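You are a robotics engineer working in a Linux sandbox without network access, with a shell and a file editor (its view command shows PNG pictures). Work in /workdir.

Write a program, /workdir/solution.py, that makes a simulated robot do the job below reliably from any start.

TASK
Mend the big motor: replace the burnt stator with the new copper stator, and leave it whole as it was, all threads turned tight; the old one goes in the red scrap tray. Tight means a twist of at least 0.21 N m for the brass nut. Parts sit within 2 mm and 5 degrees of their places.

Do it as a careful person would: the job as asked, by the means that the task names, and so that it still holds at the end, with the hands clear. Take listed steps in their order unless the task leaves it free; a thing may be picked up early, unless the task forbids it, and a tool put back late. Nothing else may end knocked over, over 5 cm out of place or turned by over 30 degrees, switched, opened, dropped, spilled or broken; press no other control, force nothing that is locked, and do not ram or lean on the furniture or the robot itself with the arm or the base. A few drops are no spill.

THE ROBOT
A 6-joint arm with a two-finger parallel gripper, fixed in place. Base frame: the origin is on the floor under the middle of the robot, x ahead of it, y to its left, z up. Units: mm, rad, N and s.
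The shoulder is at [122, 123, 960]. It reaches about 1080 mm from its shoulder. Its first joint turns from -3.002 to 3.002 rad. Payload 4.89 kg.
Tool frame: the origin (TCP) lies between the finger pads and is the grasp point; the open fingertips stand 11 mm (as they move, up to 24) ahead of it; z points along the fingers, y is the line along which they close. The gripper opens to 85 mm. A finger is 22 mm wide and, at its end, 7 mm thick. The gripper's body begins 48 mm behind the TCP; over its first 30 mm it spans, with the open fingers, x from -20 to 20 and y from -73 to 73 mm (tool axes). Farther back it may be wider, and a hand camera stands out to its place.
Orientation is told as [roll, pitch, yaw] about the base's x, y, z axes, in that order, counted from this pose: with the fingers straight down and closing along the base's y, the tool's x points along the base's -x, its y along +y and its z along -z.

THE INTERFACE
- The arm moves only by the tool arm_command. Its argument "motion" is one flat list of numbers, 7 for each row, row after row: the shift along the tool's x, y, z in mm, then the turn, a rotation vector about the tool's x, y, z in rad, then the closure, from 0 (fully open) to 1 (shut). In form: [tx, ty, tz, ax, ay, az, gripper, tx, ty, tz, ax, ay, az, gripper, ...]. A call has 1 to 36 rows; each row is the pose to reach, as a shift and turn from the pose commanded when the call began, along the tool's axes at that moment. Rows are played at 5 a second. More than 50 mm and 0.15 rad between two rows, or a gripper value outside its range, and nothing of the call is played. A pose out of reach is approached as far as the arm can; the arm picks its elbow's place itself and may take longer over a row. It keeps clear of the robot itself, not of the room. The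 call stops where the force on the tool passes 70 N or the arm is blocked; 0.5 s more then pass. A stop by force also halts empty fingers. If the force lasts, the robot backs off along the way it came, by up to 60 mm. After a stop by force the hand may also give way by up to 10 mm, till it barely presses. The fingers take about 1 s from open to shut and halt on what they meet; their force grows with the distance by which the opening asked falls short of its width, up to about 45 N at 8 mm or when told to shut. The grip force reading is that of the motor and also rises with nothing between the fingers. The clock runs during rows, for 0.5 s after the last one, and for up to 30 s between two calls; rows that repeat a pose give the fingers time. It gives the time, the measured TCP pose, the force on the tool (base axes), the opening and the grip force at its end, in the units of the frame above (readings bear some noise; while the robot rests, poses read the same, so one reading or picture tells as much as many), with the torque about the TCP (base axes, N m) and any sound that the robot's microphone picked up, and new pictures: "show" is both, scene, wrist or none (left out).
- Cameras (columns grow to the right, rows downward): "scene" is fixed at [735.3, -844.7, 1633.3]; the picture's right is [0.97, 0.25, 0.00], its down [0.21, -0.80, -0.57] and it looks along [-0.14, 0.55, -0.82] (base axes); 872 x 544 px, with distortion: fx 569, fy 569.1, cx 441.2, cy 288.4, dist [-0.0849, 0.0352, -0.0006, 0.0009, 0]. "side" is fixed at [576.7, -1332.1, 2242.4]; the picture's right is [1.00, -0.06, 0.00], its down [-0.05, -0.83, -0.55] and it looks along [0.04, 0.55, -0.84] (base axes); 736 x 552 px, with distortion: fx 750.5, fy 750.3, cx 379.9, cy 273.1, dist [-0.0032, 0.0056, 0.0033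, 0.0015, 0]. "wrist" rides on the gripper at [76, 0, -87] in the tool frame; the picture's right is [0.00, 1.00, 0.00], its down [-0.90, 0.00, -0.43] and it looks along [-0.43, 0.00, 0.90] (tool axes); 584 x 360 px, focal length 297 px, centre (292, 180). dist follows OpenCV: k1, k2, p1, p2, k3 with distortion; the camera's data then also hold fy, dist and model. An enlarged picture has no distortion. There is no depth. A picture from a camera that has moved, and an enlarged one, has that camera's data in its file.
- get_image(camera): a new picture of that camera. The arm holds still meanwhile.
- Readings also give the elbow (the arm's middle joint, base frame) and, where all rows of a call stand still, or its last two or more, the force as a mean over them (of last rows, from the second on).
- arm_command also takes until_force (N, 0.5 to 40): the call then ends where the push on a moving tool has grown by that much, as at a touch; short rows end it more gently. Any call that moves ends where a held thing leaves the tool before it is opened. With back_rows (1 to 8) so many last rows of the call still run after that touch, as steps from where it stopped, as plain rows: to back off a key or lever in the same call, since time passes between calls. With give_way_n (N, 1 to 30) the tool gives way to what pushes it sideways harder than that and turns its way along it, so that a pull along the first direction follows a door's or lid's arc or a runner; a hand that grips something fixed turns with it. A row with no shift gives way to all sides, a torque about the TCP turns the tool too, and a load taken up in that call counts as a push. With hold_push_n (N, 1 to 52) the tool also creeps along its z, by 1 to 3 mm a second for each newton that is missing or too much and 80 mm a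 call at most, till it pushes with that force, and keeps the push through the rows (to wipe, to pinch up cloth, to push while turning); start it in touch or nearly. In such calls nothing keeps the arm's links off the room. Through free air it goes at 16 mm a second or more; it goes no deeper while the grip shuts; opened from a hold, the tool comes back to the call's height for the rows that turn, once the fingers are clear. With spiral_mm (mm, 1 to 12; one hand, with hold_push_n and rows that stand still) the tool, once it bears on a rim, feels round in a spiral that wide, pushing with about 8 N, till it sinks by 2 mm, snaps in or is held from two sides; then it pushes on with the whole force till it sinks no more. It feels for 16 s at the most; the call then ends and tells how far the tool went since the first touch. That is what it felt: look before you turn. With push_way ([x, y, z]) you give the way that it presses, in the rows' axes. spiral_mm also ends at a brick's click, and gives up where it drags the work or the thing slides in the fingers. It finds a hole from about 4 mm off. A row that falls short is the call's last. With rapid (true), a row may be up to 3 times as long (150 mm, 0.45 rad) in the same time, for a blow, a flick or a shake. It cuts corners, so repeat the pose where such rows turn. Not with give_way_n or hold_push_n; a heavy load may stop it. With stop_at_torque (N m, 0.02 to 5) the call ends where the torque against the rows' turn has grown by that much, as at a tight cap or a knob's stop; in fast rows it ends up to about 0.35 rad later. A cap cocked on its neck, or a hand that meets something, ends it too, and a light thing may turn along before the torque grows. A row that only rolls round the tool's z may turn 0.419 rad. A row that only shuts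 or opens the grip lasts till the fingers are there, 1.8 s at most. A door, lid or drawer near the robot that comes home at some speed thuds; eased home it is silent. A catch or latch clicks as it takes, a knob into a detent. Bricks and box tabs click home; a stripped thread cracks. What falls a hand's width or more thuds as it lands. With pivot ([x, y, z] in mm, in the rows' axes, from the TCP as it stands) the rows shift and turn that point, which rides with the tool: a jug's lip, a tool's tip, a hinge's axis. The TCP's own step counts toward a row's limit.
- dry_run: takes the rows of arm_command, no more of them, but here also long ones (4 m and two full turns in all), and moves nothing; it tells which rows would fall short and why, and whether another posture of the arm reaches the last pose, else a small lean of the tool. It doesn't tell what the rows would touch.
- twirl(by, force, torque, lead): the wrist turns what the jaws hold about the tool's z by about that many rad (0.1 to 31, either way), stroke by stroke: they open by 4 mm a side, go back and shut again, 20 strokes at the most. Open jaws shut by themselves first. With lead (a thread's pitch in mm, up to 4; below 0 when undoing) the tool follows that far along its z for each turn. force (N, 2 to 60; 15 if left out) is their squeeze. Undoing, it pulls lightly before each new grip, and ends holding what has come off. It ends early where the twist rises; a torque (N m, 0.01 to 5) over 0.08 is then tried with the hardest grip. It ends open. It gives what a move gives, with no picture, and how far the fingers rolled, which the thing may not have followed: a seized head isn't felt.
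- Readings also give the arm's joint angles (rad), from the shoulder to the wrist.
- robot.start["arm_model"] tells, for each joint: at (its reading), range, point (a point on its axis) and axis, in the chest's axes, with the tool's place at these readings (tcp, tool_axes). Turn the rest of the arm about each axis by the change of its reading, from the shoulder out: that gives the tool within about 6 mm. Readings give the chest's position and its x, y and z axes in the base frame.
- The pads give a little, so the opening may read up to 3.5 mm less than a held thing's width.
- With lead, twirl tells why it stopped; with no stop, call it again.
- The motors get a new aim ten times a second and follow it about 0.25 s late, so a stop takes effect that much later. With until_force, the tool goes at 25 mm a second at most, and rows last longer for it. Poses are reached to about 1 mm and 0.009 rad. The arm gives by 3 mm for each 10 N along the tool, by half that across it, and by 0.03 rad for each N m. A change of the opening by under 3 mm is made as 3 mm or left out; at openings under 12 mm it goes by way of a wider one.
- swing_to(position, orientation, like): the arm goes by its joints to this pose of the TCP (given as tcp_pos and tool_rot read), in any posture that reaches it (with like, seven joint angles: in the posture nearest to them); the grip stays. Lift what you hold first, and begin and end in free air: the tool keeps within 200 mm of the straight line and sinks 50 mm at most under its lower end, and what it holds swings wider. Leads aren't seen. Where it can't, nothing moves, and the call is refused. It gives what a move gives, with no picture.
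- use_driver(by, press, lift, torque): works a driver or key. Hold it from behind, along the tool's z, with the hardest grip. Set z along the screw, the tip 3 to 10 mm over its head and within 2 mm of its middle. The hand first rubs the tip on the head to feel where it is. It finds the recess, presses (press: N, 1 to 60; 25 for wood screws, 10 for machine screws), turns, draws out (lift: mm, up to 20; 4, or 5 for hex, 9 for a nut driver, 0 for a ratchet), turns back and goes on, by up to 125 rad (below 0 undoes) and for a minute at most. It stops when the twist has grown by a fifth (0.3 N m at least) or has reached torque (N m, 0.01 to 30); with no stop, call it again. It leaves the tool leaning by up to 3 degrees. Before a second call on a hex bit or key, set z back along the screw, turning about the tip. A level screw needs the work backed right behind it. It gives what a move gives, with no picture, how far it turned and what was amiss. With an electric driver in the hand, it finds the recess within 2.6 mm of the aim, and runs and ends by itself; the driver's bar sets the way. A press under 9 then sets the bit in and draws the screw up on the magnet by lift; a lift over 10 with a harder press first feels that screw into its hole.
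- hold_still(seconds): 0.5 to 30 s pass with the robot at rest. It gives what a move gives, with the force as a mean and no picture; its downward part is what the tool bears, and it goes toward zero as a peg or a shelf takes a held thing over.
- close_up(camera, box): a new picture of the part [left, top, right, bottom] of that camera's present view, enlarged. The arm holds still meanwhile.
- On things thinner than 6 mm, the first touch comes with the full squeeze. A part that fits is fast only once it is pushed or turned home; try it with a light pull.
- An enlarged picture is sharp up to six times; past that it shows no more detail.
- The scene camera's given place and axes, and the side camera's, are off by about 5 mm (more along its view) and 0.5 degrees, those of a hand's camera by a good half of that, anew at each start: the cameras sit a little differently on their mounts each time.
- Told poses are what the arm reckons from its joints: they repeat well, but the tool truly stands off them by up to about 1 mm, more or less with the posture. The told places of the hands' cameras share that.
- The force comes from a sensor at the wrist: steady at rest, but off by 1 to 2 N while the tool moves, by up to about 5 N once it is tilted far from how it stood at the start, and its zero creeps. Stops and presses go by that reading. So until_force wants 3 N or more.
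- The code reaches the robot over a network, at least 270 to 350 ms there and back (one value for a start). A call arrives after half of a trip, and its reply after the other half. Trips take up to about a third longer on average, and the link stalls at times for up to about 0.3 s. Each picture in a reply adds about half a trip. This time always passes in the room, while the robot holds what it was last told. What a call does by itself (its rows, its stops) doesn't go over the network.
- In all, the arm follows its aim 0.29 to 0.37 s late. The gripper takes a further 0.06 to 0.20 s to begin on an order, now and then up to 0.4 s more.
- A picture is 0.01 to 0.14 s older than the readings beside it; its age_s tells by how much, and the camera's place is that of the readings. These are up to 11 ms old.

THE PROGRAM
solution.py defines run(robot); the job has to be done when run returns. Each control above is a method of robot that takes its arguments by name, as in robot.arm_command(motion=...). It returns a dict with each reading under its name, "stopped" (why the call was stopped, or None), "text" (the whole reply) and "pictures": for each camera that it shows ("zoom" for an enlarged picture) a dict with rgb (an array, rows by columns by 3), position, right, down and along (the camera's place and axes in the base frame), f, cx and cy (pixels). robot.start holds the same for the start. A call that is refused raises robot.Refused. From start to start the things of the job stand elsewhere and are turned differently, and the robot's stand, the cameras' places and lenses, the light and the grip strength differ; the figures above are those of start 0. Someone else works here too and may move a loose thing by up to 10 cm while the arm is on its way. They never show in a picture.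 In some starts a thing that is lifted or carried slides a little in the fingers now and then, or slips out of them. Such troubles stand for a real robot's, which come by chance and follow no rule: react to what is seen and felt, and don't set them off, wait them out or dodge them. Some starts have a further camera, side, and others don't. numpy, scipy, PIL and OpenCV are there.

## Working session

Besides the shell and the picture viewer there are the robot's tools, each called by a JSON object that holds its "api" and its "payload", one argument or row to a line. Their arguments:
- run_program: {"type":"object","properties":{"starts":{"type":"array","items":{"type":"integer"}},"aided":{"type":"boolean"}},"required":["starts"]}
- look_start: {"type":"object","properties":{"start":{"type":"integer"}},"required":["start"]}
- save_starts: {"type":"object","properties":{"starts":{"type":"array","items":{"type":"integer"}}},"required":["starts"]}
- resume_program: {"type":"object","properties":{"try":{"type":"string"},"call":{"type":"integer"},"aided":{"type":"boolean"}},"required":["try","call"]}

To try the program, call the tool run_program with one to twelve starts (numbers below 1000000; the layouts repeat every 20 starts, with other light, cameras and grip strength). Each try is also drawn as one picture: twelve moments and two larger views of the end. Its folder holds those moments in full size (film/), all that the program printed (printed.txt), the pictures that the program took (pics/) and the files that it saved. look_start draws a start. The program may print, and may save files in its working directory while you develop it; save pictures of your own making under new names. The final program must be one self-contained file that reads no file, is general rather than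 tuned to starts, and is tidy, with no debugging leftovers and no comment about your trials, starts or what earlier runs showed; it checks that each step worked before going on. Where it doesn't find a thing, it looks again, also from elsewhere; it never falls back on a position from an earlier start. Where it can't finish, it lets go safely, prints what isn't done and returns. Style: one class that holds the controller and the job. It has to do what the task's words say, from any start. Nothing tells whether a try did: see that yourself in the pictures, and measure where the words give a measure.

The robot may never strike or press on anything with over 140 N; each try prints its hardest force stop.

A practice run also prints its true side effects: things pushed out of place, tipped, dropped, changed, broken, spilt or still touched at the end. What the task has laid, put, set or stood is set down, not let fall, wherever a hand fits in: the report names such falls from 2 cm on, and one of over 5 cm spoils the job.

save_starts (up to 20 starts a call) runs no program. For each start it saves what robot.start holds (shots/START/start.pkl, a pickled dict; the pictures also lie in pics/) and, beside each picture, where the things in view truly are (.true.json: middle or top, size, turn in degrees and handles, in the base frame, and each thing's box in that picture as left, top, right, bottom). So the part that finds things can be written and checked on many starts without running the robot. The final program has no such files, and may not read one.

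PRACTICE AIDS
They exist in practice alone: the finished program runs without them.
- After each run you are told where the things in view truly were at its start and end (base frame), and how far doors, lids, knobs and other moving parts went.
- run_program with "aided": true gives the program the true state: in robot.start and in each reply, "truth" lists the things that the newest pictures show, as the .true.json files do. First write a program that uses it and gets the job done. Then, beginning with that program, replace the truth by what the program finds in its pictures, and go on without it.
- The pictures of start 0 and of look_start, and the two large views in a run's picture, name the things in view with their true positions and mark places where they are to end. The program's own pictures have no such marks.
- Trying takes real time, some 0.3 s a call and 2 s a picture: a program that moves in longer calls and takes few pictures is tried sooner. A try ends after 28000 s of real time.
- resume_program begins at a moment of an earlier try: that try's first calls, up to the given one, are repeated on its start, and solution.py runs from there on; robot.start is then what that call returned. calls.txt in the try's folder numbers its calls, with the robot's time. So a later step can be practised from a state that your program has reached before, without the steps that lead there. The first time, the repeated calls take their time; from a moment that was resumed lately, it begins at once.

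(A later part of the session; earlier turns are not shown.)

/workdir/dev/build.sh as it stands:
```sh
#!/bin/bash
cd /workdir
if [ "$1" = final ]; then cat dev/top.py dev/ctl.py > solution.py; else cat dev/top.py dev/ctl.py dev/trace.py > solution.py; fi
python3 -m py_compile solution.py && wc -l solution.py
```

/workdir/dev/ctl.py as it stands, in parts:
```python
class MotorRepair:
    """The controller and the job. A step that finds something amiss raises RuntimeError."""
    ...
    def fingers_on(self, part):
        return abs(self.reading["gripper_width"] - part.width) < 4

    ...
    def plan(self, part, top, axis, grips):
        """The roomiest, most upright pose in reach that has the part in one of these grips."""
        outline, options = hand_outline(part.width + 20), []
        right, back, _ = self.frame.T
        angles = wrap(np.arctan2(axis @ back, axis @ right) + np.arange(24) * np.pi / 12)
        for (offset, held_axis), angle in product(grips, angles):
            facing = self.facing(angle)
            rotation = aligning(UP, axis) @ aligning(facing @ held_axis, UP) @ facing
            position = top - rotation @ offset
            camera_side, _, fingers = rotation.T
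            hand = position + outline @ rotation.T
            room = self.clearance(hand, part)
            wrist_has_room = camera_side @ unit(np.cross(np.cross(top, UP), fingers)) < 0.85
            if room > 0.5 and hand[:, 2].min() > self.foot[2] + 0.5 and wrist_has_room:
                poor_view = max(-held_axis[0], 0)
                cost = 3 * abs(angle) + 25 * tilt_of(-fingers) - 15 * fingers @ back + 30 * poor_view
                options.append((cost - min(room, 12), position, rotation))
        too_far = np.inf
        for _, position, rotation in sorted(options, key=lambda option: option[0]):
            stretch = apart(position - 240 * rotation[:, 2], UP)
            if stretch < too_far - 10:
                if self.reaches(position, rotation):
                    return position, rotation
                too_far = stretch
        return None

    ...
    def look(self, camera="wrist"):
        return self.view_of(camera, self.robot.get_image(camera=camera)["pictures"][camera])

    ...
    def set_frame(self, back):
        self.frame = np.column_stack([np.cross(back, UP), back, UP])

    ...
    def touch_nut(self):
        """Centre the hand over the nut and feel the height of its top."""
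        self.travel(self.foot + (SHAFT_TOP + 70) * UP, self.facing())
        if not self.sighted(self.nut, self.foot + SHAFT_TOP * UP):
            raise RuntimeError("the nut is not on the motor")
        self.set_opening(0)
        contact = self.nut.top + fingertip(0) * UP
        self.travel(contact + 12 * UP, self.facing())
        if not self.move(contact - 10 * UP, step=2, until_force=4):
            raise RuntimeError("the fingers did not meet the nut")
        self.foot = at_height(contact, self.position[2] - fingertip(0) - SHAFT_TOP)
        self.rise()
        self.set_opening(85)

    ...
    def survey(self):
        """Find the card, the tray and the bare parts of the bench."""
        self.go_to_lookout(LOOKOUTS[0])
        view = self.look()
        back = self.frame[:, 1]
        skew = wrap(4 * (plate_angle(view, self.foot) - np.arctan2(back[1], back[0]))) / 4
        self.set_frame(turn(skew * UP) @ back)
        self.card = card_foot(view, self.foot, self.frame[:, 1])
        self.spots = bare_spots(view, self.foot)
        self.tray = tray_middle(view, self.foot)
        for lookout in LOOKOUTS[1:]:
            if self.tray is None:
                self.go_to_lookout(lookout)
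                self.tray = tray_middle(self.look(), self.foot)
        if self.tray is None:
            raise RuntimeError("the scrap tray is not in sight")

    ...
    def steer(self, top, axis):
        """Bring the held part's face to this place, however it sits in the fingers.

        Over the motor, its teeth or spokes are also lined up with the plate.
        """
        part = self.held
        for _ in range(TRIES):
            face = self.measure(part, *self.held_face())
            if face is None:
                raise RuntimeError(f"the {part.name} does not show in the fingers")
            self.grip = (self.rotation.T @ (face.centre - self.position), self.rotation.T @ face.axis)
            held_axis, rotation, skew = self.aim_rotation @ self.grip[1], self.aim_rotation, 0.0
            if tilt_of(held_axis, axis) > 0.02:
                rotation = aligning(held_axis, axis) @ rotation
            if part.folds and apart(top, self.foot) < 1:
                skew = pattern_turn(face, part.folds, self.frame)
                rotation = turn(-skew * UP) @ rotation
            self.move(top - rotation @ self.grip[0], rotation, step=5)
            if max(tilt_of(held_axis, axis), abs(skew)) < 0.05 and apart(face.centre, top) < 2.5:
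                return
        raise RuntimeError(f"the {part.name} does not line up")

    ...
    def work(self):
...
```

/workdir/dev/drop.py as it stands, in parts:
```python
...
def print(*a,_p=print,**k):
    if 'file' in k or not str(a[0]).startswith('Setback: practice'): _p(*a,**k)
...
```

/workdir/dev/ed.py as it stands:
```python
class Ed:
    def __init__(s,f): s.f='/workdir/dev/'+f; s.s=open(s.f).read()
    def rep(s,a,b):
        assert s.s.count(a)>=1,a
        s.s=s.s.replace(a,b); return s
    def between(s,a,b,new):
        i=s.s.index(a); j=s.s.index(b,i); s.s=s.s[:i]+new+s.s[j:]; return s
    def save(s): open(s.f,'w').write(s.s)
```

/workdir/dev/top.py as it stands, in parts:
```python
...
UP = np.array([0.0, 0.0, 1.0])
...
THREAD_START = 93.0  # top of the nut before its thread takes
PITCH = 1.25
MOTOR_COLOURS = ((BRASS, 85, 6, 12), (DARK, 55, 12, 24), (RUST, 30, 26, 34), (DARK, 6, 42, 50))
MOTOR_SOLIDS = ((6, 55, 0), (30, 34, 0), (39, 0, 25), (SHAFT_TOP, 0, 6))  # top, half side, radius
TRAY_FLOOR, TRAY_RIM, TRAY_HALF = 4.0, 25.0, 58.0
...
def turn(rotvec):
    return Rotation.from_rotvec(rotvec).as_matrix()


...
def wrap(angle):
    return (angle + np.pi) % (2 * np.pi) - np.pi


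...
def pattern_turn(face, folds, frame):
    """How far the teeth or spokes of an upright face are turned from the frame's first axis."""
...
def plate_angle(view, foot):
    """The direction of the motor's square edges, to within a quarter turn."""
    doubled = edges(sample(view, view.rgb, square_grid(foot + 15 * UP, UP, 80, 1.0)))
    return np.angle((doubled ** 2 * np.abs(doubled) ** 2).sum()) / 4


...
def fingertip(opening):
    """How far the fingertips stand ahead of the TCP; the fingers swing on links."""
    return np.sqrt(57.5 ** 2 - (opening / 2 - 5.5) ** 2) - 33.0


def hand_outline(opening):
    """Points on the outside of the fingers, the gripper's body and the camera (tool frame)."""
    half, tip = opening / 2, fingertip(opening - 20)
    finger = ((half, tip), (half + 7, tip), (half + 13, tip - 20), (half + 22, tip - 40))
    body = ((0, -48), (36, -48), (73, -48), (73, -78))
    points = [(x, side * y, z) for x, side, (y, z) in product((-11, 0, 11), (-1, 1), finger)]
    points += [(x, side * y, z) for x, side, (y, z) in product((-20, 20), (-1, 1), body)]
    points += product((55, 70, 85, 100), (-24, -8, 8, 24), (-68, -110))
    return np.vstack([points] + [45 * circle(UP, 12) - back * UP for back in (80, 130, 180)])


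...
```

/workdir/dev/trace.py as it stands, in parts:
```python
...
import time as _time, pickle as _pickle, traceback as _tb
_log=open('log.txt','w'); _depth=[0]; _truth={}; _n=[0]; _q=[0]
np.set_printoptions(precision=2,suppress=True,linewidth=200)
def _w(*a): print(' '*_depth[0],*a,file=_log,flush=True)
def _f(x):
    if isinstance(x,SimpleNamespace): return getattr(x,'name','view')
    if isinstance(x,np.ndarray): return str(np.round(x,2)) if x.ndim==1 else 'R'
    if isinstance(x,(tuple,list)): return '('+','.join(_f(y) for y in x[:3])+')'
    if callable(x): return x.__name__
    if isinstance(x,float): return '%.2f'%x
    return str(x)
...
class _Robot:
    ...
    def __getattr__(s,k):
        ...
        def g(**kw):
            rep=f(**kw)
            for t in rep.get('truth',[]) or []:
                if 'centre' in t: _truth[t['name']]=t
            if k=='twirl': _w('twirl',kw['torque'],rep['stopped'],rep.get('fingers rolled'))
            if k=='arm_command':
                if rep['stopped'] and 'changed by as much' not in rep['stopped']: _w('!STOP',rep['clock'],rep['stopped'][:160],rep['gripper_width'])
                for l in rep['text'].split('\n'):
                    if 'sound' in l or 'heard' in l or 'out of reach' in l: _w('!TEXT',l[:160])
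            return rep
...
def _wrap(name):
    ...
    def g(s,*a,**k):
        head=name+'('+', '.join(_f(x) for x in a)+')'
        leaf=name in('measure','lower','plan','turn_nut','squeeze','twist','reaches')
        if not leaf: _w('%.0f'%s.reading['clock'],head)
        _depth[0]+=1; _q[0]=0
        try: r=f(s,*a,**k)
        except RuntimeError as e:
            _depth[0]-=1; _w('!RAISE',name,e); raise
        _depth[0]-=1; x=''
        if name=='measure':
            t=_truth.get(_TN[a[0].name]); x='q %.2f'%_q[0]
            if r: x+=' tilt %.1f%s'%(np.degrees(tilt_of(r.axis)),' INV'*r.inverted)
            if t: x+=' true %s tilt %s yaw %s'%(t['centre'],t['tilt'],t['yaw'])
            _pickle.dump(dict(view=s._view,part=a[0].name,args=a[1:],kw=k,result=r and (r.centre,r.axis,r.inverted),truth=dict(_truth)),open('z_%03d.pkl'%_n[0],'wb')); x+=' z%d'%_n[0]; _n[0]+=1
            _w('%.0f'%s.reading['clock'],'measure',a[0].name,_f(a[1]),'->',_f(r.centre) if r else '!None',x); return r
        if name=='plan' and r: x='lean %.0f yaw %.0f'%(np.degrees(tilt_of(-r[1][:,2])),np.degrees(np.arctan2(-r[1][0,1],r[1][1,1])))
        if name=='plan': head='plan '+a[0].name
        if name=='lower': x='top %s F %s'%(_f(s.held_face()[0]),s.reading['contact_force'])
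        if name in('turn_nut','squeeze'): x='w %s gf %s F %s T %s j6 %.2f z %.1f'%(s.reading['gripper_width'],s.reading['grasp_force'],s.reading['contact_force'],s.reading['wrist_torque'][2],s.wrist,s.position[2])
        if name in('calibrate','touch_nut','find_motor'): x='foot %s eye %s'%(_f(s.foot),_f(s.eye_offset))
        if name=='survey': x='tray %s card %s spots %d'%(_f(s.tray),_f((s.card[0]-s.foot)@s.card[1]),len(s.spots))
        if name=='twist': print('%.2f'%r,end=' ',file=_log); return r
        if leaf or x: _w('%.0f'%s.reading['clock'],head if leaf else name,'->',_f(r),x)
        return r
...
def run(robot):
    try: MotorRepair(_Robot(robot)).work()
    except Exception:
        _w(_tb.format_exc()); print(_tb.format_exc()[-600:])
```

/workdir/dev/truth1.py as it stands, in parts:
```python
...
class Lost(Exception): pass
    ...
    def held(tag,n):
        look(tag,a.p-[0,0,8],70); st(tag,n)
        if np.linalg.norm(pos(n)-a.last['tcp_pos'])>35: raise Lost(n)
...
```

View /workdir/dev/m.png

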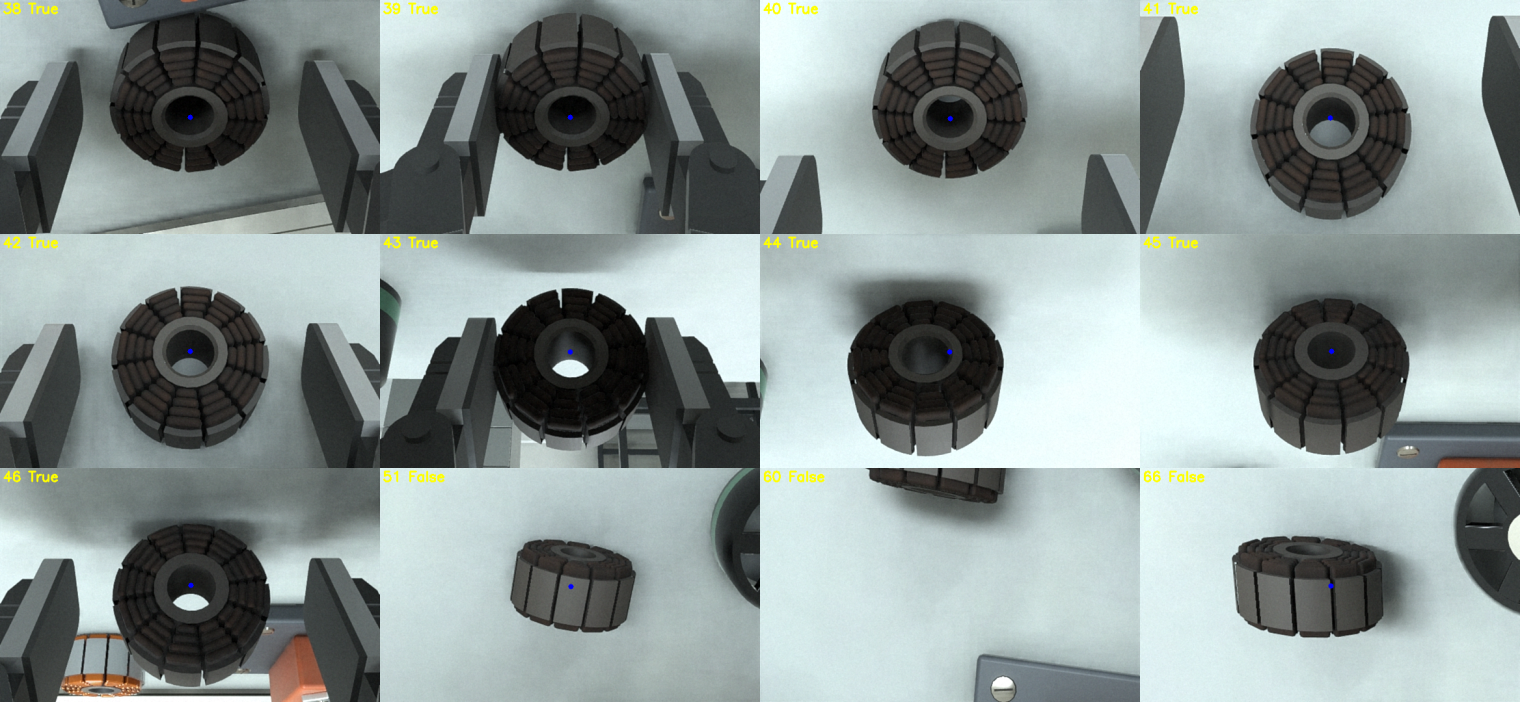

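```bash
cd /workdir && cat > dev/e4.py <<'E'
import sys; sys.path.insert(0,'/workdir/dev')
from ed import Ed
t=Ed('top.py')
t.between('def hand_outline(','    body = ','''def hand_outline(width):
    """Points on the fingers, open and round a part this wide, the gripper and the camera (tool frame)."""
    half, tip = width / 2 + 10, fingertip(width)
    finger = ((half - 7, tip), (half, tip), (half + 7, tip), (half + 13, tip - 20), (half + 22, tip - 40))
''')
t.save()
c=Ed('ctl.py')
c.rep('hand_outline(part.width + 20)','hand_outline(part.width)')
c.rep('return abs(self.reading["gripper_width"] - part.width) < 4','return -4 < self.reading["gripper_width"] - part.width < 1.3')
c.save()
tr=Ed('trace.py')
tr.rep("""            if k=='twirl':""","""            if k=='arm_command' and rep['stopped'] and 'left the tool' in rep['stopped'] and _me:
                m=_me[0]; p=(np.array(rep['tcp_pos'])-m.foot)@m.frame; _w('!SLIP at',np.round(p)); print('SLIP',m.held and m.held.name,np.round(p))
            if k=='twirl':""")
tr.rep("_log=open('log.txt','w');","_me=[]; _log=open('log.txt','w');")
tr.rep("try: MotorRepair(_Robot(robot)).work()","try: _me.append(MotorRepair(_Robot(robot))); _me[0].work()")
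tr.save()
E
python3 dev/e4.py; dev/build.sh
```

```text
1045 solution.py
```

{"api": "run_program", "payload": {
  "starts": [200,201,202,203,204,205,206,207,208,209,210,211],
  "aided": true
}}

```text
start 200: the program ran to its end; ended at 602 s after 280 calls; force stops 0; side effects: none; picture: runs/024_start200/film.png
truly, at the start (base frame, mm): copper stator middle [716.0, -549.0, 751.0], turned -61.0 degrees; large motor bell middle [679.0, -438.0, 795.0], turned -45.0 degrees; brass nut middle [679.0, -438.0, 818.0], turned -45.0 degrees; burnt stator middle [679.0, -438.0, 790.0], turned -45.0 degrees; red scrap tray top [566.0, -311.0, 744.0], turned -45.0 degrees; door lever middle [609.0, 130.0, 1021.0], turned to -0.0 degrees (shut 0.0, open 40.0); door middle [404.0, 334.0, 999.0], turned to 0.0 degrees (shut 0.0, open 100.0)
truly, at the end (base frame, mm): copper stator middle [679.0, -439.0, 790.0], turned -74.0 degrees; large motor bell middle [679.0, -438.0, 795.0], turned -53.0 degrees; brass nut middle [679.0, -438.0, 818.0], turned -55.0 degrees; burnt stator middle [563.0, -313.0, 755.0], turned -45.0 degrees; red scrap tray top [566.0, -311.0, 744.0], turned -45.0 degrees; red banana plug middle [886.0, -681.0, 746.0], turned -45.0 degrees; red scrap tray middle [566.0, -311.0, 752.0], turned -45.0 degrees; red test lead middle [852.0, -760.0, 743.0]; leaflet middle [850.0, -291.0, 873.0], turned -45.0 degrees; red banana plug middle [930.0, -725.0, 746.0], turned -45.0 degrees; black banana plug middle [967.0, -762.0, 746.0], turned -45.0 degrees
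truly, parts that move: door lever turns from 0 (shut) to 40 (open) degrees: -0 at the start, -0 to -0 on the way, -0 at the end; door turns from 0 (shut) to 100 (open) degrees: 0 at the start, 0 to 0 on the way, 0 at the end
The motor has its copper stator, the nut is tight and the burnt stator is in the tray.

start 201: the program ran to its end; ended at 669 s after 347 calls; force stops 0; side effects: none; picture: runs/024_start201/film.png
truly, at the start (base frame, mm): copper stator middle [862.0, -586.0, 751.0], turned 5.0 degrees; large motor bell middle [750.0, -438.0, 795.0], turned -45.0 degrees; brass nut middle [750.0, -438.0, 818.0], turned -45.0 degrees; burnt stator middle [750.0, -438.0, 790.0], turned -45.0 degrees; red scrap tray top [636.0, -311.0, 744.0], turned -45.0 degrees; door lever middle [679.0, 130.0, 1021.0], turned to -0.0 degrees (shut 0.0, open 40.0); door middle [475.0, 334.0, 999.0], turned to 0.0 degrees (shut 0.0, open 100.0)
truly, at the end (base frame, mm): copper stator middle [750.0, -439.0, 790.0], turned 53.0 degrees; large motor bell middle [750.0, -438.0, 795.0], turned -36.0 degrees; brass nut middle [750.0, -438.0, 818.0], turned -58.0 degrees; burnt stator middle [634.0, -313.0, 755.0], turned -45.0 degrees; red scrap tray top [636.0, -311.0, 744.0], turned -45.0 degrees; red scrap tray middle [636.0, -311.0, 752.0], turned -45.0 degrees; red banana plug middle [957.0, -681.0, 746.0], turned -45.0 degrees; leaflet middle [925.0, -303.0, 873.0], turned -45.0 degrees; red test lead middle [922.0, -760.0, 743.0]; red banana plug middle [1001.0, -725.0, 746.0], turned -45.0 degrees
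truly, parts that move: door lever turns from 0 (shut) to 40 (open) degrees: -0 at the start, -0 to -0 on the way, -0 at the end; door turns from 0 (shut) to 100 (open) degrees: 0 at the start, 0 to 0 on the way, 0 at the end
SLIP copper stator [178. -35. 144.]
Setback: the copper stator slipped out of the fingers.
The motor has its copper stator, the nut is tight and the burnt stator is in the tray.

start 202: the program ran to its end; ended at 563 s after 282 calls; force stops 0; side effects: none; picture: runs/024_start202/film.png
truly, at the start (base frame, mm): copper stator middle [690.0, -488.0, 751.0], turned -131.0 degrees; large motor bell middle [643.0, -544.0, 795.0], turned -45.0 degrees; brass nut middle [643.0, -544.0, 818.0], turned -45.0 degrees; red scrap tray top [530.0, -417.0, 744.0], turned -45.0 degrees
truly, at the end (base frame, mm): copper stator middle [643.0, -545.0, 790.0], turned -135.0 degrees; large motor bell middle [643.0, -544.0, 795.0], turned -51.0 degrees; brass nut middle [643.0, -544.0, 818.0], turned -43.0 degrees; burnt stator middle [527.0, -419.0, 755.0], turned -45.0 degrees; red scrap tray top [530.0, -417.0, 744.0], turned -45.0 degrees; red banana plug middle [851.0, -787.0, 746.0], turned -45.0 degrees; red scrap tray middle [530.0, -417.0, 752.0], turned -45.0 degrees; leaflet middle [782.0, -386.0, 873.0], turned -46.0 degrees; red test lead middle [816.0, -866.0, 743.0]; red banana plug middle [894.0, -831.0, 746.0], turned -45.0 degrees
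The motor has its copper stator, the nut is tight and the burnt stator is in the tray.

start 203: the program ran to its end; ended at 586 s after 293 calls; force stops 0; side effects: none; picture: runs/024_start203/film.png
truly, at the start (base frame, mm): copper stator middle [619.0, -471.0, 751.0], turned -126.0 degrees; large motor bell middle [643.0, -332.0, 795.0], turned -45.0 degrees; brass nut middle [643.0, -332.0, 818.0], turned -45.0 degrees; burnt stator middle [643.0, -332.0, 790.0], turned -45.0 degrees; red scrap tray top [530.0, -205.0, 744.0], turned -45.0 degrees; door lever middle [573.0, 236.0, 1021.0], turned to -0.0 degrees (shut 0.0, open 40.0); door middle [369.0, 440.0, 999.0], turned to 0.0 degrees (shut 0.0, open 100.0); red scrap tray middle [530.0, -205.0, 752.0], turned -45.0 degrees
truly, at the end (base frame, mm): copper stator middle [644.0, -332.0, 790.0], turned -135.0 degrees; large motor bell middle [643.0, -332.0, 795.0], turned -47.0 degrees; brass nut middle [643.0, -332.0, 818.0], turned -54.0 degrees; burnt stator middle [529.0, -205.0, 755.0], turned -45.0 degrees; red scrap tray top [530.0, -205.0, 744.0], turned -45.0 degrees; leaflet middle [758.0, -185.0, 873.0], turned -46.0 degrees; red banana plug middle [851.0, -575.0, 746.0], turned -45.0 degrees; red scrap tray middle [530.0, -205.0, 752.0], turned -45.0 degrees; red test lead middle [816.0, -654.0, 743.0]; red banana plug middle [894.0, -619.0, 746.0], turned -45.0 degrees
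truly, parts that move: door lever turns from 0 (shut) to 40 (open) degrees: -0 at the start, -0 to -0 on the way, -0 at the end; door turns from 0 (shut) to 100 (open) degrees: 0 at the start, 0 to 0 on the way, 0 at the end
The motor has its copper stator, the nut is tight and the burnt stator is in the tray.

start 204: the program ran to its end; ended at 596 s after 281 calls; force stops 0; side effects: none; picture: runs/024_start204/film.png
truly, at the start (base frame, mm): copper stator middle [494.0, -495.0, 751.0], turned 38.0 degrees; large motor bell middle [608.0, -368.0, 795.0], turned -45.0 degrees; brass nut middle [608.0, -368.0, 818.0], turned -45.0 degrees; burnt stator middle [608.0, -368.0, 790.0], turned -45.0 degrees; red scrap tray top [495.0, -240.0, 744.0], turned -45.0 degrees; door lever middle [538.0, 200.0, 1021.0], turned to -0.0 degrees (shut 0.0, open 40.0); door middle [334.0, 404.0, 999.0], turned to 0.0 degrees (shut 0.0, open 100.0); leaflet middle [762.0, -222.0, 873.0], turned -40.0 degrees; red scrap tray middle [495.0, -240.0, 752.0], turned -45.0 degrees
truly, at the end (base frame, mm): copper stator middle [608.0, -368.0, 790.0], turned 46.0 degrees; large motor bell middle [608.0, -368.0, 795.0], turned -49.0 degrees; brass nut middle [608.0, -368.0, 818.0], turned -48.0 degrees; burnt stator middle [494.0, -240.0, 755.0], turned -55.0 degrees; red scrap tray top [495.0, -240.0, 744.0], turned -45.0 degrees; red banana plug middle [815.0, -610.0, 746.0], turned -45.0 degrees; leaflet middle [762.0, -222.0, 873.0], turned -40.0 degrees; red scrap tray middle [495.0, -240.0, 752.0], turned -45.0 degrees; red test lead middle [781.0, -689.0, 743.0]; red banana plug middle [859.0, -654.0, 746.0], turned -45.0 degrees; black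 banana plug middle [896.0, -691.0, 746.0], turned -45.0 degrees
truly, parts that move: door lever turns from 0 (shut) to 40 (open) degrees: -0 at the start, -0 to -0 on the way, -0 at the end; door turns from 0 (shut) to 100 (open) degrees: 0 at the start, 0 to 0 on the way, 0 at the end
The motor has its copper stator, the nut is tight and the burnt stator is in the tray.

start 205: the program ran to its end; ended at 600 s after 291 calls; force stops 0; side effects: none; picture: runs/024_start205/film.png
truly, at the start (base frame, mm): copper stator middle [613.0, -427.0, 751.0], turned -105.0 degrees; large motor bell middle [679.0, -297.0, 795.0], turned -45.0 degrees; brass nut middle [679.0, -297.0, 818.0], turned -45.0 degrees; burnt stator middle [679.0, -297.0, 790.0], turned -45.0 degrees; red scrap tray top [566.0, -170.0, 744.0], turned -45.0 degrees; door lever middle [609.0, 271.0, 1021.0], turned to -0.0 degrees (shut 0.0, open 40.0); red scrap tray middle [566.0, -170.0, 752.0], turned -45.0 degrees; leaflet middle [829.0, -148.0, 873.0], turned -49.0 degrees
truly, at the end (base frame, mm): copper stator middle [679.0, -297.0, 790.0], turned -104.0 degrees; large motor bell middle [679.0, -297.0, 795.0], turned -49.0 degrees; brass nut middle [679.0, -297.0, 818.0], turned -60.0 degrees; burnt stator middle [563.0, -171.0, 755.0], turned -45.0 degrees; red scrap tray top [566.0, -170.0, 744.0], turned -45.0 degrees; red banana plug middle [886.0, -540.0, 746.0], turned -45.0 degrees; red scrap tray middle [566.0, -170.0, 752.0], turned -45.0 degrees; leaflet middle [829.0, -148.0, 873.0], turned -49.0 degrees; red test lead middle [852.0, -618.0, 743.0]; red banana plug middle [930.0, -583.0, 746.0], turned -45.0 degrees
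truly, parts that move: door lever turns from 0 (shut) to 40 (open) degrees: -0 at the start, -0 to -0 on the way, -0 at the end
The motor has its copper stator, the nut is tight and the burnt stator is in the tray.

start 206: the program ran to its end; ended at 654 s after 331 calls; force stops 0; side effects: none; picture: runs/024_start206/film.png
truly, at the start (base frame, mm): copper stator middle [862.0, -578.0, 751.0], turned 92.0 degrees; large motor bell middle [750.0, -438.0, 795.0], turned -45.0 degrees; brass nut middle [750.0, -438.0, 818.0], turned -45.0 degrees; burnt stator middle [750.0, -438.0, 790.0], turned -45.0 degrees; red scrap tray top [636.0, -311.0, 744.0], turned -45.0 degrees; door lever middle [679.0, 130.0, 1021.0], turned to -0.0 degrees (shut 0.0, open 40.0); door middle [475.0, 334.0, 999.0], turned to 0.0 degrees (shut 0.0, open 100.0)
truly, at the end (base frame, mm): copper stator middle [750.0, -439.0, 790.0], turned 172.0 degrees; large motor bell middle [750.0, -438.0, 795.0], turned -41.0 degrees; brass nut middle [750.0, -438.0, 818.0], turned -54.0 degrees; burnt stator middle [635.0, -312.0, 755.0], turned -45.0 degrees; red scrap tray top [636.0, -311.0, 744.0], turned -45.0 degrees; red scrap tray middle [636.0, -311.0, 752.0], turned -45.0 degrees; red banana plug middle [957.0, -681.0, 746.0], turned -45.0 degrees; leaflet middle [914.0, -289.0, 873.0], turned -44.0 degrees; red test lead middle [922.0, -760.0, 743.0]; red banana plug middle [1001.0, -725.0, 746.0], turned -45.0 degrees
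truly, parts that move: door lever turns from 0 (shut) to 40 (open) degrees: -0 at the start, -0 to -0 on the way, -0 at the end; door turns from 0 (shut) to 100 (open) degrees: 0 at the start, 0 to 0 on the way, 0 at the end
SLIP bell [ -0.   0. 130.]
Setback: the bell slipped out of the fingers.
The motor has its copper stator, the nut is tight and the burnt stator is in the tray.

start 207: the program ran to its end; ended at 618 s after 325 calls; force stops 0; side effects: none; picture: runs/024_start207/film.png
truly, at the start (base frame, mm): copper stator middle [861.0, -460.0, 751.0], turned -112.0 degrees; large motor bell middle [750.0, -368.0, 795.0], turned -45.0 degrees; brass nut middle [750.0, -368.0, 818.0], turned -45.0 degrees; burnt stator middle [750.0, -368.0, 790.0], turned -45.0 degrees; red scrap tray top [636.0, -240.0, 744.0], turned -45.0 degrees; door lever middle [679.0, 200.0, 1021.0], turned to -0.0 degrees (shut 0.0, open 40.0); door middle [475.0, 404.0, 999.0], turned to 0.0 degrees (shut 0.0, open 100.0)
truly, at the end (base frame, mm): copper stator middle [750.0, -368.0, 790.0], turned -99.0 degrees; large motor bell middle [750.0, -368.0, 795.0], turned -39.0 degrees; brass nut middle [750.0, -368.0, 818.0], turned -56.0 degrees; burnt stator middle [636.0, -243.0, 755.0], turned -47.0 degrees; red scrap tray top [636.0, -240.0, 744.0], turned -45.0 degrees; leaflet middle [895.0, -235.0, 873.0], turned -41.0 degrees; red banana plug middle [957.0, -610.0, 746.0], turned -45.0 degrees; red test lead middle [922.0, -689.0, 743.0]; red scrap tray middle [636.0, -240.0, 752.0], turned -45.0 degrees; red banana plug middle [1001.0, -654.0, 746.0], turned -45.0 degrees; black banana plug middle [1037.0, -691.0, 746.0], turned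 -45.0 degrees
truly, parts that move: door lever turns from 0 (shut) to 40 (open) degrees: -0 at the start, -0 to -0 on the way, -0 at the end; door turns from 0 (shut) to 100 (open) degrees: 0 at the start, 0 to 0 on the way, 0 at the end
SLIP burnt stator [  0.   0. 129.]
Setback: the burnt stator slipped out of the fingers.
The motor has its copper stator, the nut is tight and the burnt stator is in the tray.

start 208: the program ran to its end; ended at 560 s after 281 calls; force stops 0; side effects: none; picture: runs/024_start208/film.png
truly, at the start (base frame, mm): copper stator middle [721.0, -547.0, 751.0], turned 60.0 degrees; large motor bell middle [643.0, -474.0, 795.0], turned -45.0 degrees; brass nut middle [643.0, -474.0, 818.0], turned -45.0 degrees; burnt stator middle [643.0, -474.0, 790.0], turned -45.0 degrees; red scrap tray top [530.0, -346.0, 744.0], turned -45.0 degrees; door lever middle [573.0, 94.0, 1021.0], turned to -0.0 degrees (shut 0.0, open 40.0); door middle [369.0, 298.0, 999.0], turned to 0.0 degrees (shut 0.0, open 100.0); red scrap tray middle [530.0, -346.0, 752.0], turned -45.0 degrees
truly, at the end (base frame, mm): copper stator middle [644.0, -474.0, 790.0], turned 46.0 degrees; large motor bell middle [643.0, -474.0, 795.0], turned -48.0 degrees; brass nut middle [643.0, -474.0, 818.0], turned -44.0 degrees; burnt stator middle [530.0, -348.0, 755.0], turned -44.0 degrees; red scrap tray top [530.0, -347.0, 744.0], turned -45.0 degrees; red banana plug middle [851.0, -716.0, 746.0], turned -45.0 degrees; red scrap tray middle [530.0, -347.0, 752.0], turned -45.0 degrees; leaflet middle [814.0, -339.0, 873.0], turned -49.0 degrees; red test lead middle [816.0, -795.0, 743.0]; red banana plug middle [894.0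, -760.0, 746.0], turned -45.0 degrees; black banana plug middle [931.0, -797.0, 746.0], turned -45.0 degrees
truly, parts that move: door lever turns from 0 (shut) to 40 (open) degrees: -0 at the start, -0 to -0 on the way, -0 at the end; door turns from 0 (shut) to 100 (open) degrees: 0 at the start, 0 to 0 on the way, 0 at the end
The motor has its copper stator, the nut is tight and the burnt stator is in the tray.

start 209: the program ran to its end; ended at 551 s after 280 calls; force stops 0; side effects: none; picture: runs/024_start209/film.png
truly, at the start (base frame, mm): copper stator middle [672.0, -552.0, 751.0], turned 124.0 degrees; large motor bell middle [608.0, -438.0, 795.0], turned -45.0 degrees; brass nut middle [608.0, -438.0, 818.0], turned -45.0 degrees; burnt stator middle [608.0, -438.0, 790.0], turned -45.0 degrees; red scrap tray top [495.0, -311.0, 744.0], turned -45.0 degrees; door lever middle [538.0, 130.0, 1021.0], turned to -0.0 degrees (shut 0.0, open 40.0); door middle [334.0, 334.0, 999.0], turned to 0.0 degrees (shut 0.0, open 100.0)
truly, at the end (base frame, mm): copper stator middle [608.0, -439.0, 790.0], turned 106.0 degrees; large motor bell middle [608.0, -438.0, 795.0], turned -50.0 degrees; brass nut middle [608.0, -438.0, 818.0], turned -47.0 degrees; burnt stator middle [494.0, -310.0, 755.0], turned -45.0 degrees; red scrap tray top [495.0, -311.0, 744.0], turned -45.0 degrees; red banana plug middle [815.0, -681.0, 746.0], turned -45.0 degrees; red scrap tray middle [495.0, -311.0, 752.0], turned -45.0 degrees; leaflet middle [804.0, -324.0, 873.0], turned -46.0 degrees; red test lead middle [781.0, -760.0, 743.0]; red banana plug middle [859.0, -725.0, 746.0], turned -45.0 degrees; black banana plug middle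 [896.0, -762.0, 746.0], turned -45.0 degrees
truly, parts that move: door lever turns from 0 (shut) to 40 (open) degrees: -0 at the start, -0 to -0 on the way, -0 at the end; door turns from 0 (shut) to 100 (open) degrees: 0 at the start, 0 to 0 on the way, 0 at the end
The motor has its copper stator, the nut is tight and the burnt stator is in the tray.

start 210: the program ran to its end; ended at 575 s after 297 calls; force stops 0; side effects: none; picture: runs/024_start210/film.png
truly, at the start (base frame, mm): copper stator middle [736.0, -475.0, 751.0], turned 109.0 degrees; large motor bell middle [643.0, -403.0, 795.0], turned -45.0 degrees; brass nut middle [643.0, -403.0, 818.0], turned -45.0 degrees; burnt stator middle [643.0, -403.0, 790.0], turned -45.0 degrees; red scrap tray top [530.0, -276.0, 744.0], turned -45.0 degrees; red scrap tray middle [530.0, -276.0, 752.0], turned -45.0 degrees
truly, at the end (base frame, mm): copper stator middle [644.0, -403.0, 790.0], turned 105.0 degrees; large motor bell middle [643.0, -403.0, 795.0], turned -53.0 degrees; brass nut middle [643.0, -403.0, 818.0], turned -51.0 degrees; burnt stator middle [529.0, -277.0, 755.0], turned -45.0 degrees; red scrap tray top [530.0, -276.0, 744.0], turned -45.0 degrees; red banana plug middle [851.0, -646.0, 746.0], turned -45.0 degrees; red scrap tray middle [530.0, -276.0, 752.0], turned -45.0 degrees; leaflet middle [803.0, -262.0, 873.0], turned -44.0 degrees; red test lead middle [816.0, -724.0, 743.0]; red banana plug middle [894.0, -689.0, 746.0], turned -45.0 degrees
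The motor has its copper stator, the nut is tight and the burnt stator is in the tray.

start 211: the program ran to its end; ended at 590 s after 291 calls; force stops 0; side effects: none; picture: runs/024_start211/film.png
truly, at the start (base frame, mm): copper stator middle [663.0, -557.0, 751.0], turned 136.0 degrees; large motor bell middle [643.0, -403.0, 795.0], turned -45.0 degrees; brass nut middle [643.0, -403.0, 818.0], turned -45.0 degrees; burnt stator middle [643.0, -403.0, 790.0], turned -45.0 degrees; red scrap tray top [530.0, -276.0, 744.0], turned -45.0 degrees; red scrap tray middle [530.0, -276.0, 752.0], turned -45.0 degrees; leaflet middle [793.0, -255.0, 873.0], turned -47.0 degrees
truly, at the end (base frame, mm): copper stator middle [643.0, -403.0, 790.0], turned 136.0 degrees; large motor bell middle [643.0, -403.0, 795.0], turned -53.0 degrees; brass nut middle [643.0, -403.0, 818.0], turned -54.0 degrees; burnt stator middle [529.0, -275.0, 755.0], turned -45.0 degrees; red scrap tray top [530.0, -276.0, 744.0], turned -45.0 degrees; red banana plug middle [851.0, -646.0, 746.0], turned -45.0 degrees; red scrap tray middle [530.0, -276.0, 752.0], turned -45.0 degrees; leaflet middle [793.0, -255.0, 873.0], turned -47.0 degrees; red test lead middle [816.0, -724.0, 743.0]; red banana plug middle [894.0, -689.0, 746.0], turned -45.0 degrees
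The motor has its copper stator, the nut is tight and the burnt stator is in the tray.
```

```bash
cd /workdir && cat > dev/e5.py <<'E'
import sys; sys.path.insert(0,'/workdir/dev')
from ed import Ed
t=Ed('top.py')
t.rep('''PITCH = 1.25
''','''PITCH = 1.25
BELL_DRAG = 0.08  # how far the nut turns the bell along as it tightens
''')
t.save()
c=Ed('ctl.py')
c.rep('''        back = self.frame[:, 1]
        skew = wrap(4 * (plate_angle(view, self.foot) - np.arctan2(back[1], back[0]))) / 4
        self.set_frame(turn(skew * UP) @ back)
''','')
c.rep('''        """Centre the hand over the nut and feel the height of its top."""''','''        """From over the nut, square the frame to the plate and feel the height of the nut's top."""''')
c.rep('''            raise RuntimeError("the nut is not on the motor")
''','''            raise RuntimeError("the nut is not on the motor")
        back = self.frame[:, 1]
        skew = wrap(4 * (plate_angle(self.look(), self.foot) - np.arctan2(back[1], back[0]))) / 4
        self.set_frame(turn(skew * UP) @ back)
''')
c.rep('''skew = pattern_turn(face, part.folds, self.frame)
''','''skew = pattern_turn(face, part.folds, self.frame) - BELL_DRAG * (part is self.bell)
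''')
c.save()
tr=Ed('trace.py')
tr.rep("x='foot %s eye %s'%(_f(s.foot),_f(s.eye_offset))","x='foot %s eye %s frame %.1f'%(_f(s.foot),_f(s.eye_offset),np.degrees(np.arctan2(s.frame[1,0],s.frame[0,0])))")
tr.save()
E
python3 dev/e5.py; dev/build.sh; cat dev/flags.py | head -30; python3 dev/flags.py 024 | cut -c1-160 | head -30; rm -f runs/00*/z_*.pkl runs/01[0-8]*/z_*.pkl; df -h /workdir | tail -1
```

```text
1046 solution.py
import sys,glob,re,numpy as np
for d in sorted(glob.glob('/workdir/runs/'+sys.argv[1]+'*')):
    L=open(d+'/log.txt').read().split('\n'); out=[]; prev=''
    for i,l in enumerate(L):
        if '!' in l and 'torque grew' not in l and 'heard' not in l:
            t=l.strip()
            if t.startswith('!RAISE') and prev.startswith('!RAISE'): prev=t; continue
            prev=t
            t=re.sub(r'; the commanded.*one','',t); t=re.sub(r' +',' ',t)
            out.append(t[:150])
        elif l.strip(): prev=l.strip()
    tw=[l.split()[1] for l in L if l.strip().startswith('twirl') and 'rose' not in l]
    n=int(sys.argv[2]) if len(sys.argv)>2 else 6
    if out or tw: print('==',d.split('/')[-1],'twirl fails',tw); print('\n'.join('   '+o for o in out[:n]))
== 024_start200 twirl fails []
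   64 measure copper stator [ 678.75 -438.55 801.06] -> !None q 0.36 true [716.0, -549.0, 751.0] tilt 0 yaw -61.0 z16
== 024_start201 twirl fails []
   63 measure copper stator [ 749.72 -438.41 801.26] -> !None q 0.33 true [862.0, -586.0, 751.0] tilt 0 yaw 5.0 z16
   !SLIP at [178. -35. 144.]
   !STOP 310.8 stopped in row 4: the held thing left the tool 4.4
   !RAISE carry the copper stator slipped out of the fingers
   322 measure copper stator [ 749.72 -438.41 801.26] -> !None q 0.24 true [869.0, -622.0, 751.0] tilt 0 yaw 30.0 z36
== 024_start202 twirl fails []
   58 measure copper stator [ 643.59 -543.63 800.56] -> !None q 0.35 true [690.0, -488.0, 751.0] tilt 0 yaw -131.0 z16
== 024_start203 twirl fails []
   61 measure copper stator [ 643.65 -332.16 800.86] -> !None q 0.35 true [619.0, -471.0, 751.0] tilt 0 yaw -126.0 z16
   287 measure copper stator [ 618.8 -470.67 760.92] -> !None q 0.07 true [674.0, -545.0, 751.0] tilt 0 yaw -140.0 z32
   293 measure copper stator [ 643.65 -332.16 800.86] -> !None q 0.28 true [674.0, -545.0, 751.0] tilt 0 yaw -140.0 z34
== 024_start204 twirl fails []
   65 measure copper stator [ 608. -367.85 801.46] -> !None q 0.36 true [494.0, -495.0, 751.0] tilt 0 yaw 38.0 z16
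== 024_start205 twirl fails []
   60 measure copper stator [ 678.58 -296.96 801.06] -> !None q 0.43 true [613.0, -427.0, 751.0] tilt 0 yaw -105.0 z16
   293 measure copper stator [ 612.68 -427.99 761.41] -> !None q 0.31 true [633.0, -501.0, 751.0] tilt 0 yaw -94.0 z32
   300 measure copper stator [ 678.58 -296.96 801.06] -> !None q 0.30 true [633.0, -501.0, 751.0] tilt 0 yaw -94.0 z34
== 024_start206 twirl fails []
   61 measure copper stator [ 749.76 -438.45 801.06] -> !None q 0.39 true [862.0, -578.0, 751.0] tilt 0 yaw 92.0 z16
   !SLIP at [ -0. 0. 130.]
   !STOP 230.4 stopped in row 5: the held thing left the tool 35.1
   !RAISE pick the bell slipped out of the fingers
== 024_start207 twirl fails []
   61 measure copper stator [ 749.29 -368.06 801.56] -> !None q 0.32 true [861.0, -460.0, 751.0] tilt 0 yaw -112.0 z16
   !SLIP at [ 0. 0. 129.]
   !STOP 253.9 stopped in row 5: the held thing left the tool 3.1
   !RAISE pick the burnt stator slipped out of the fingers
/dev/vda        252G  6.1G   76G   8% /
```

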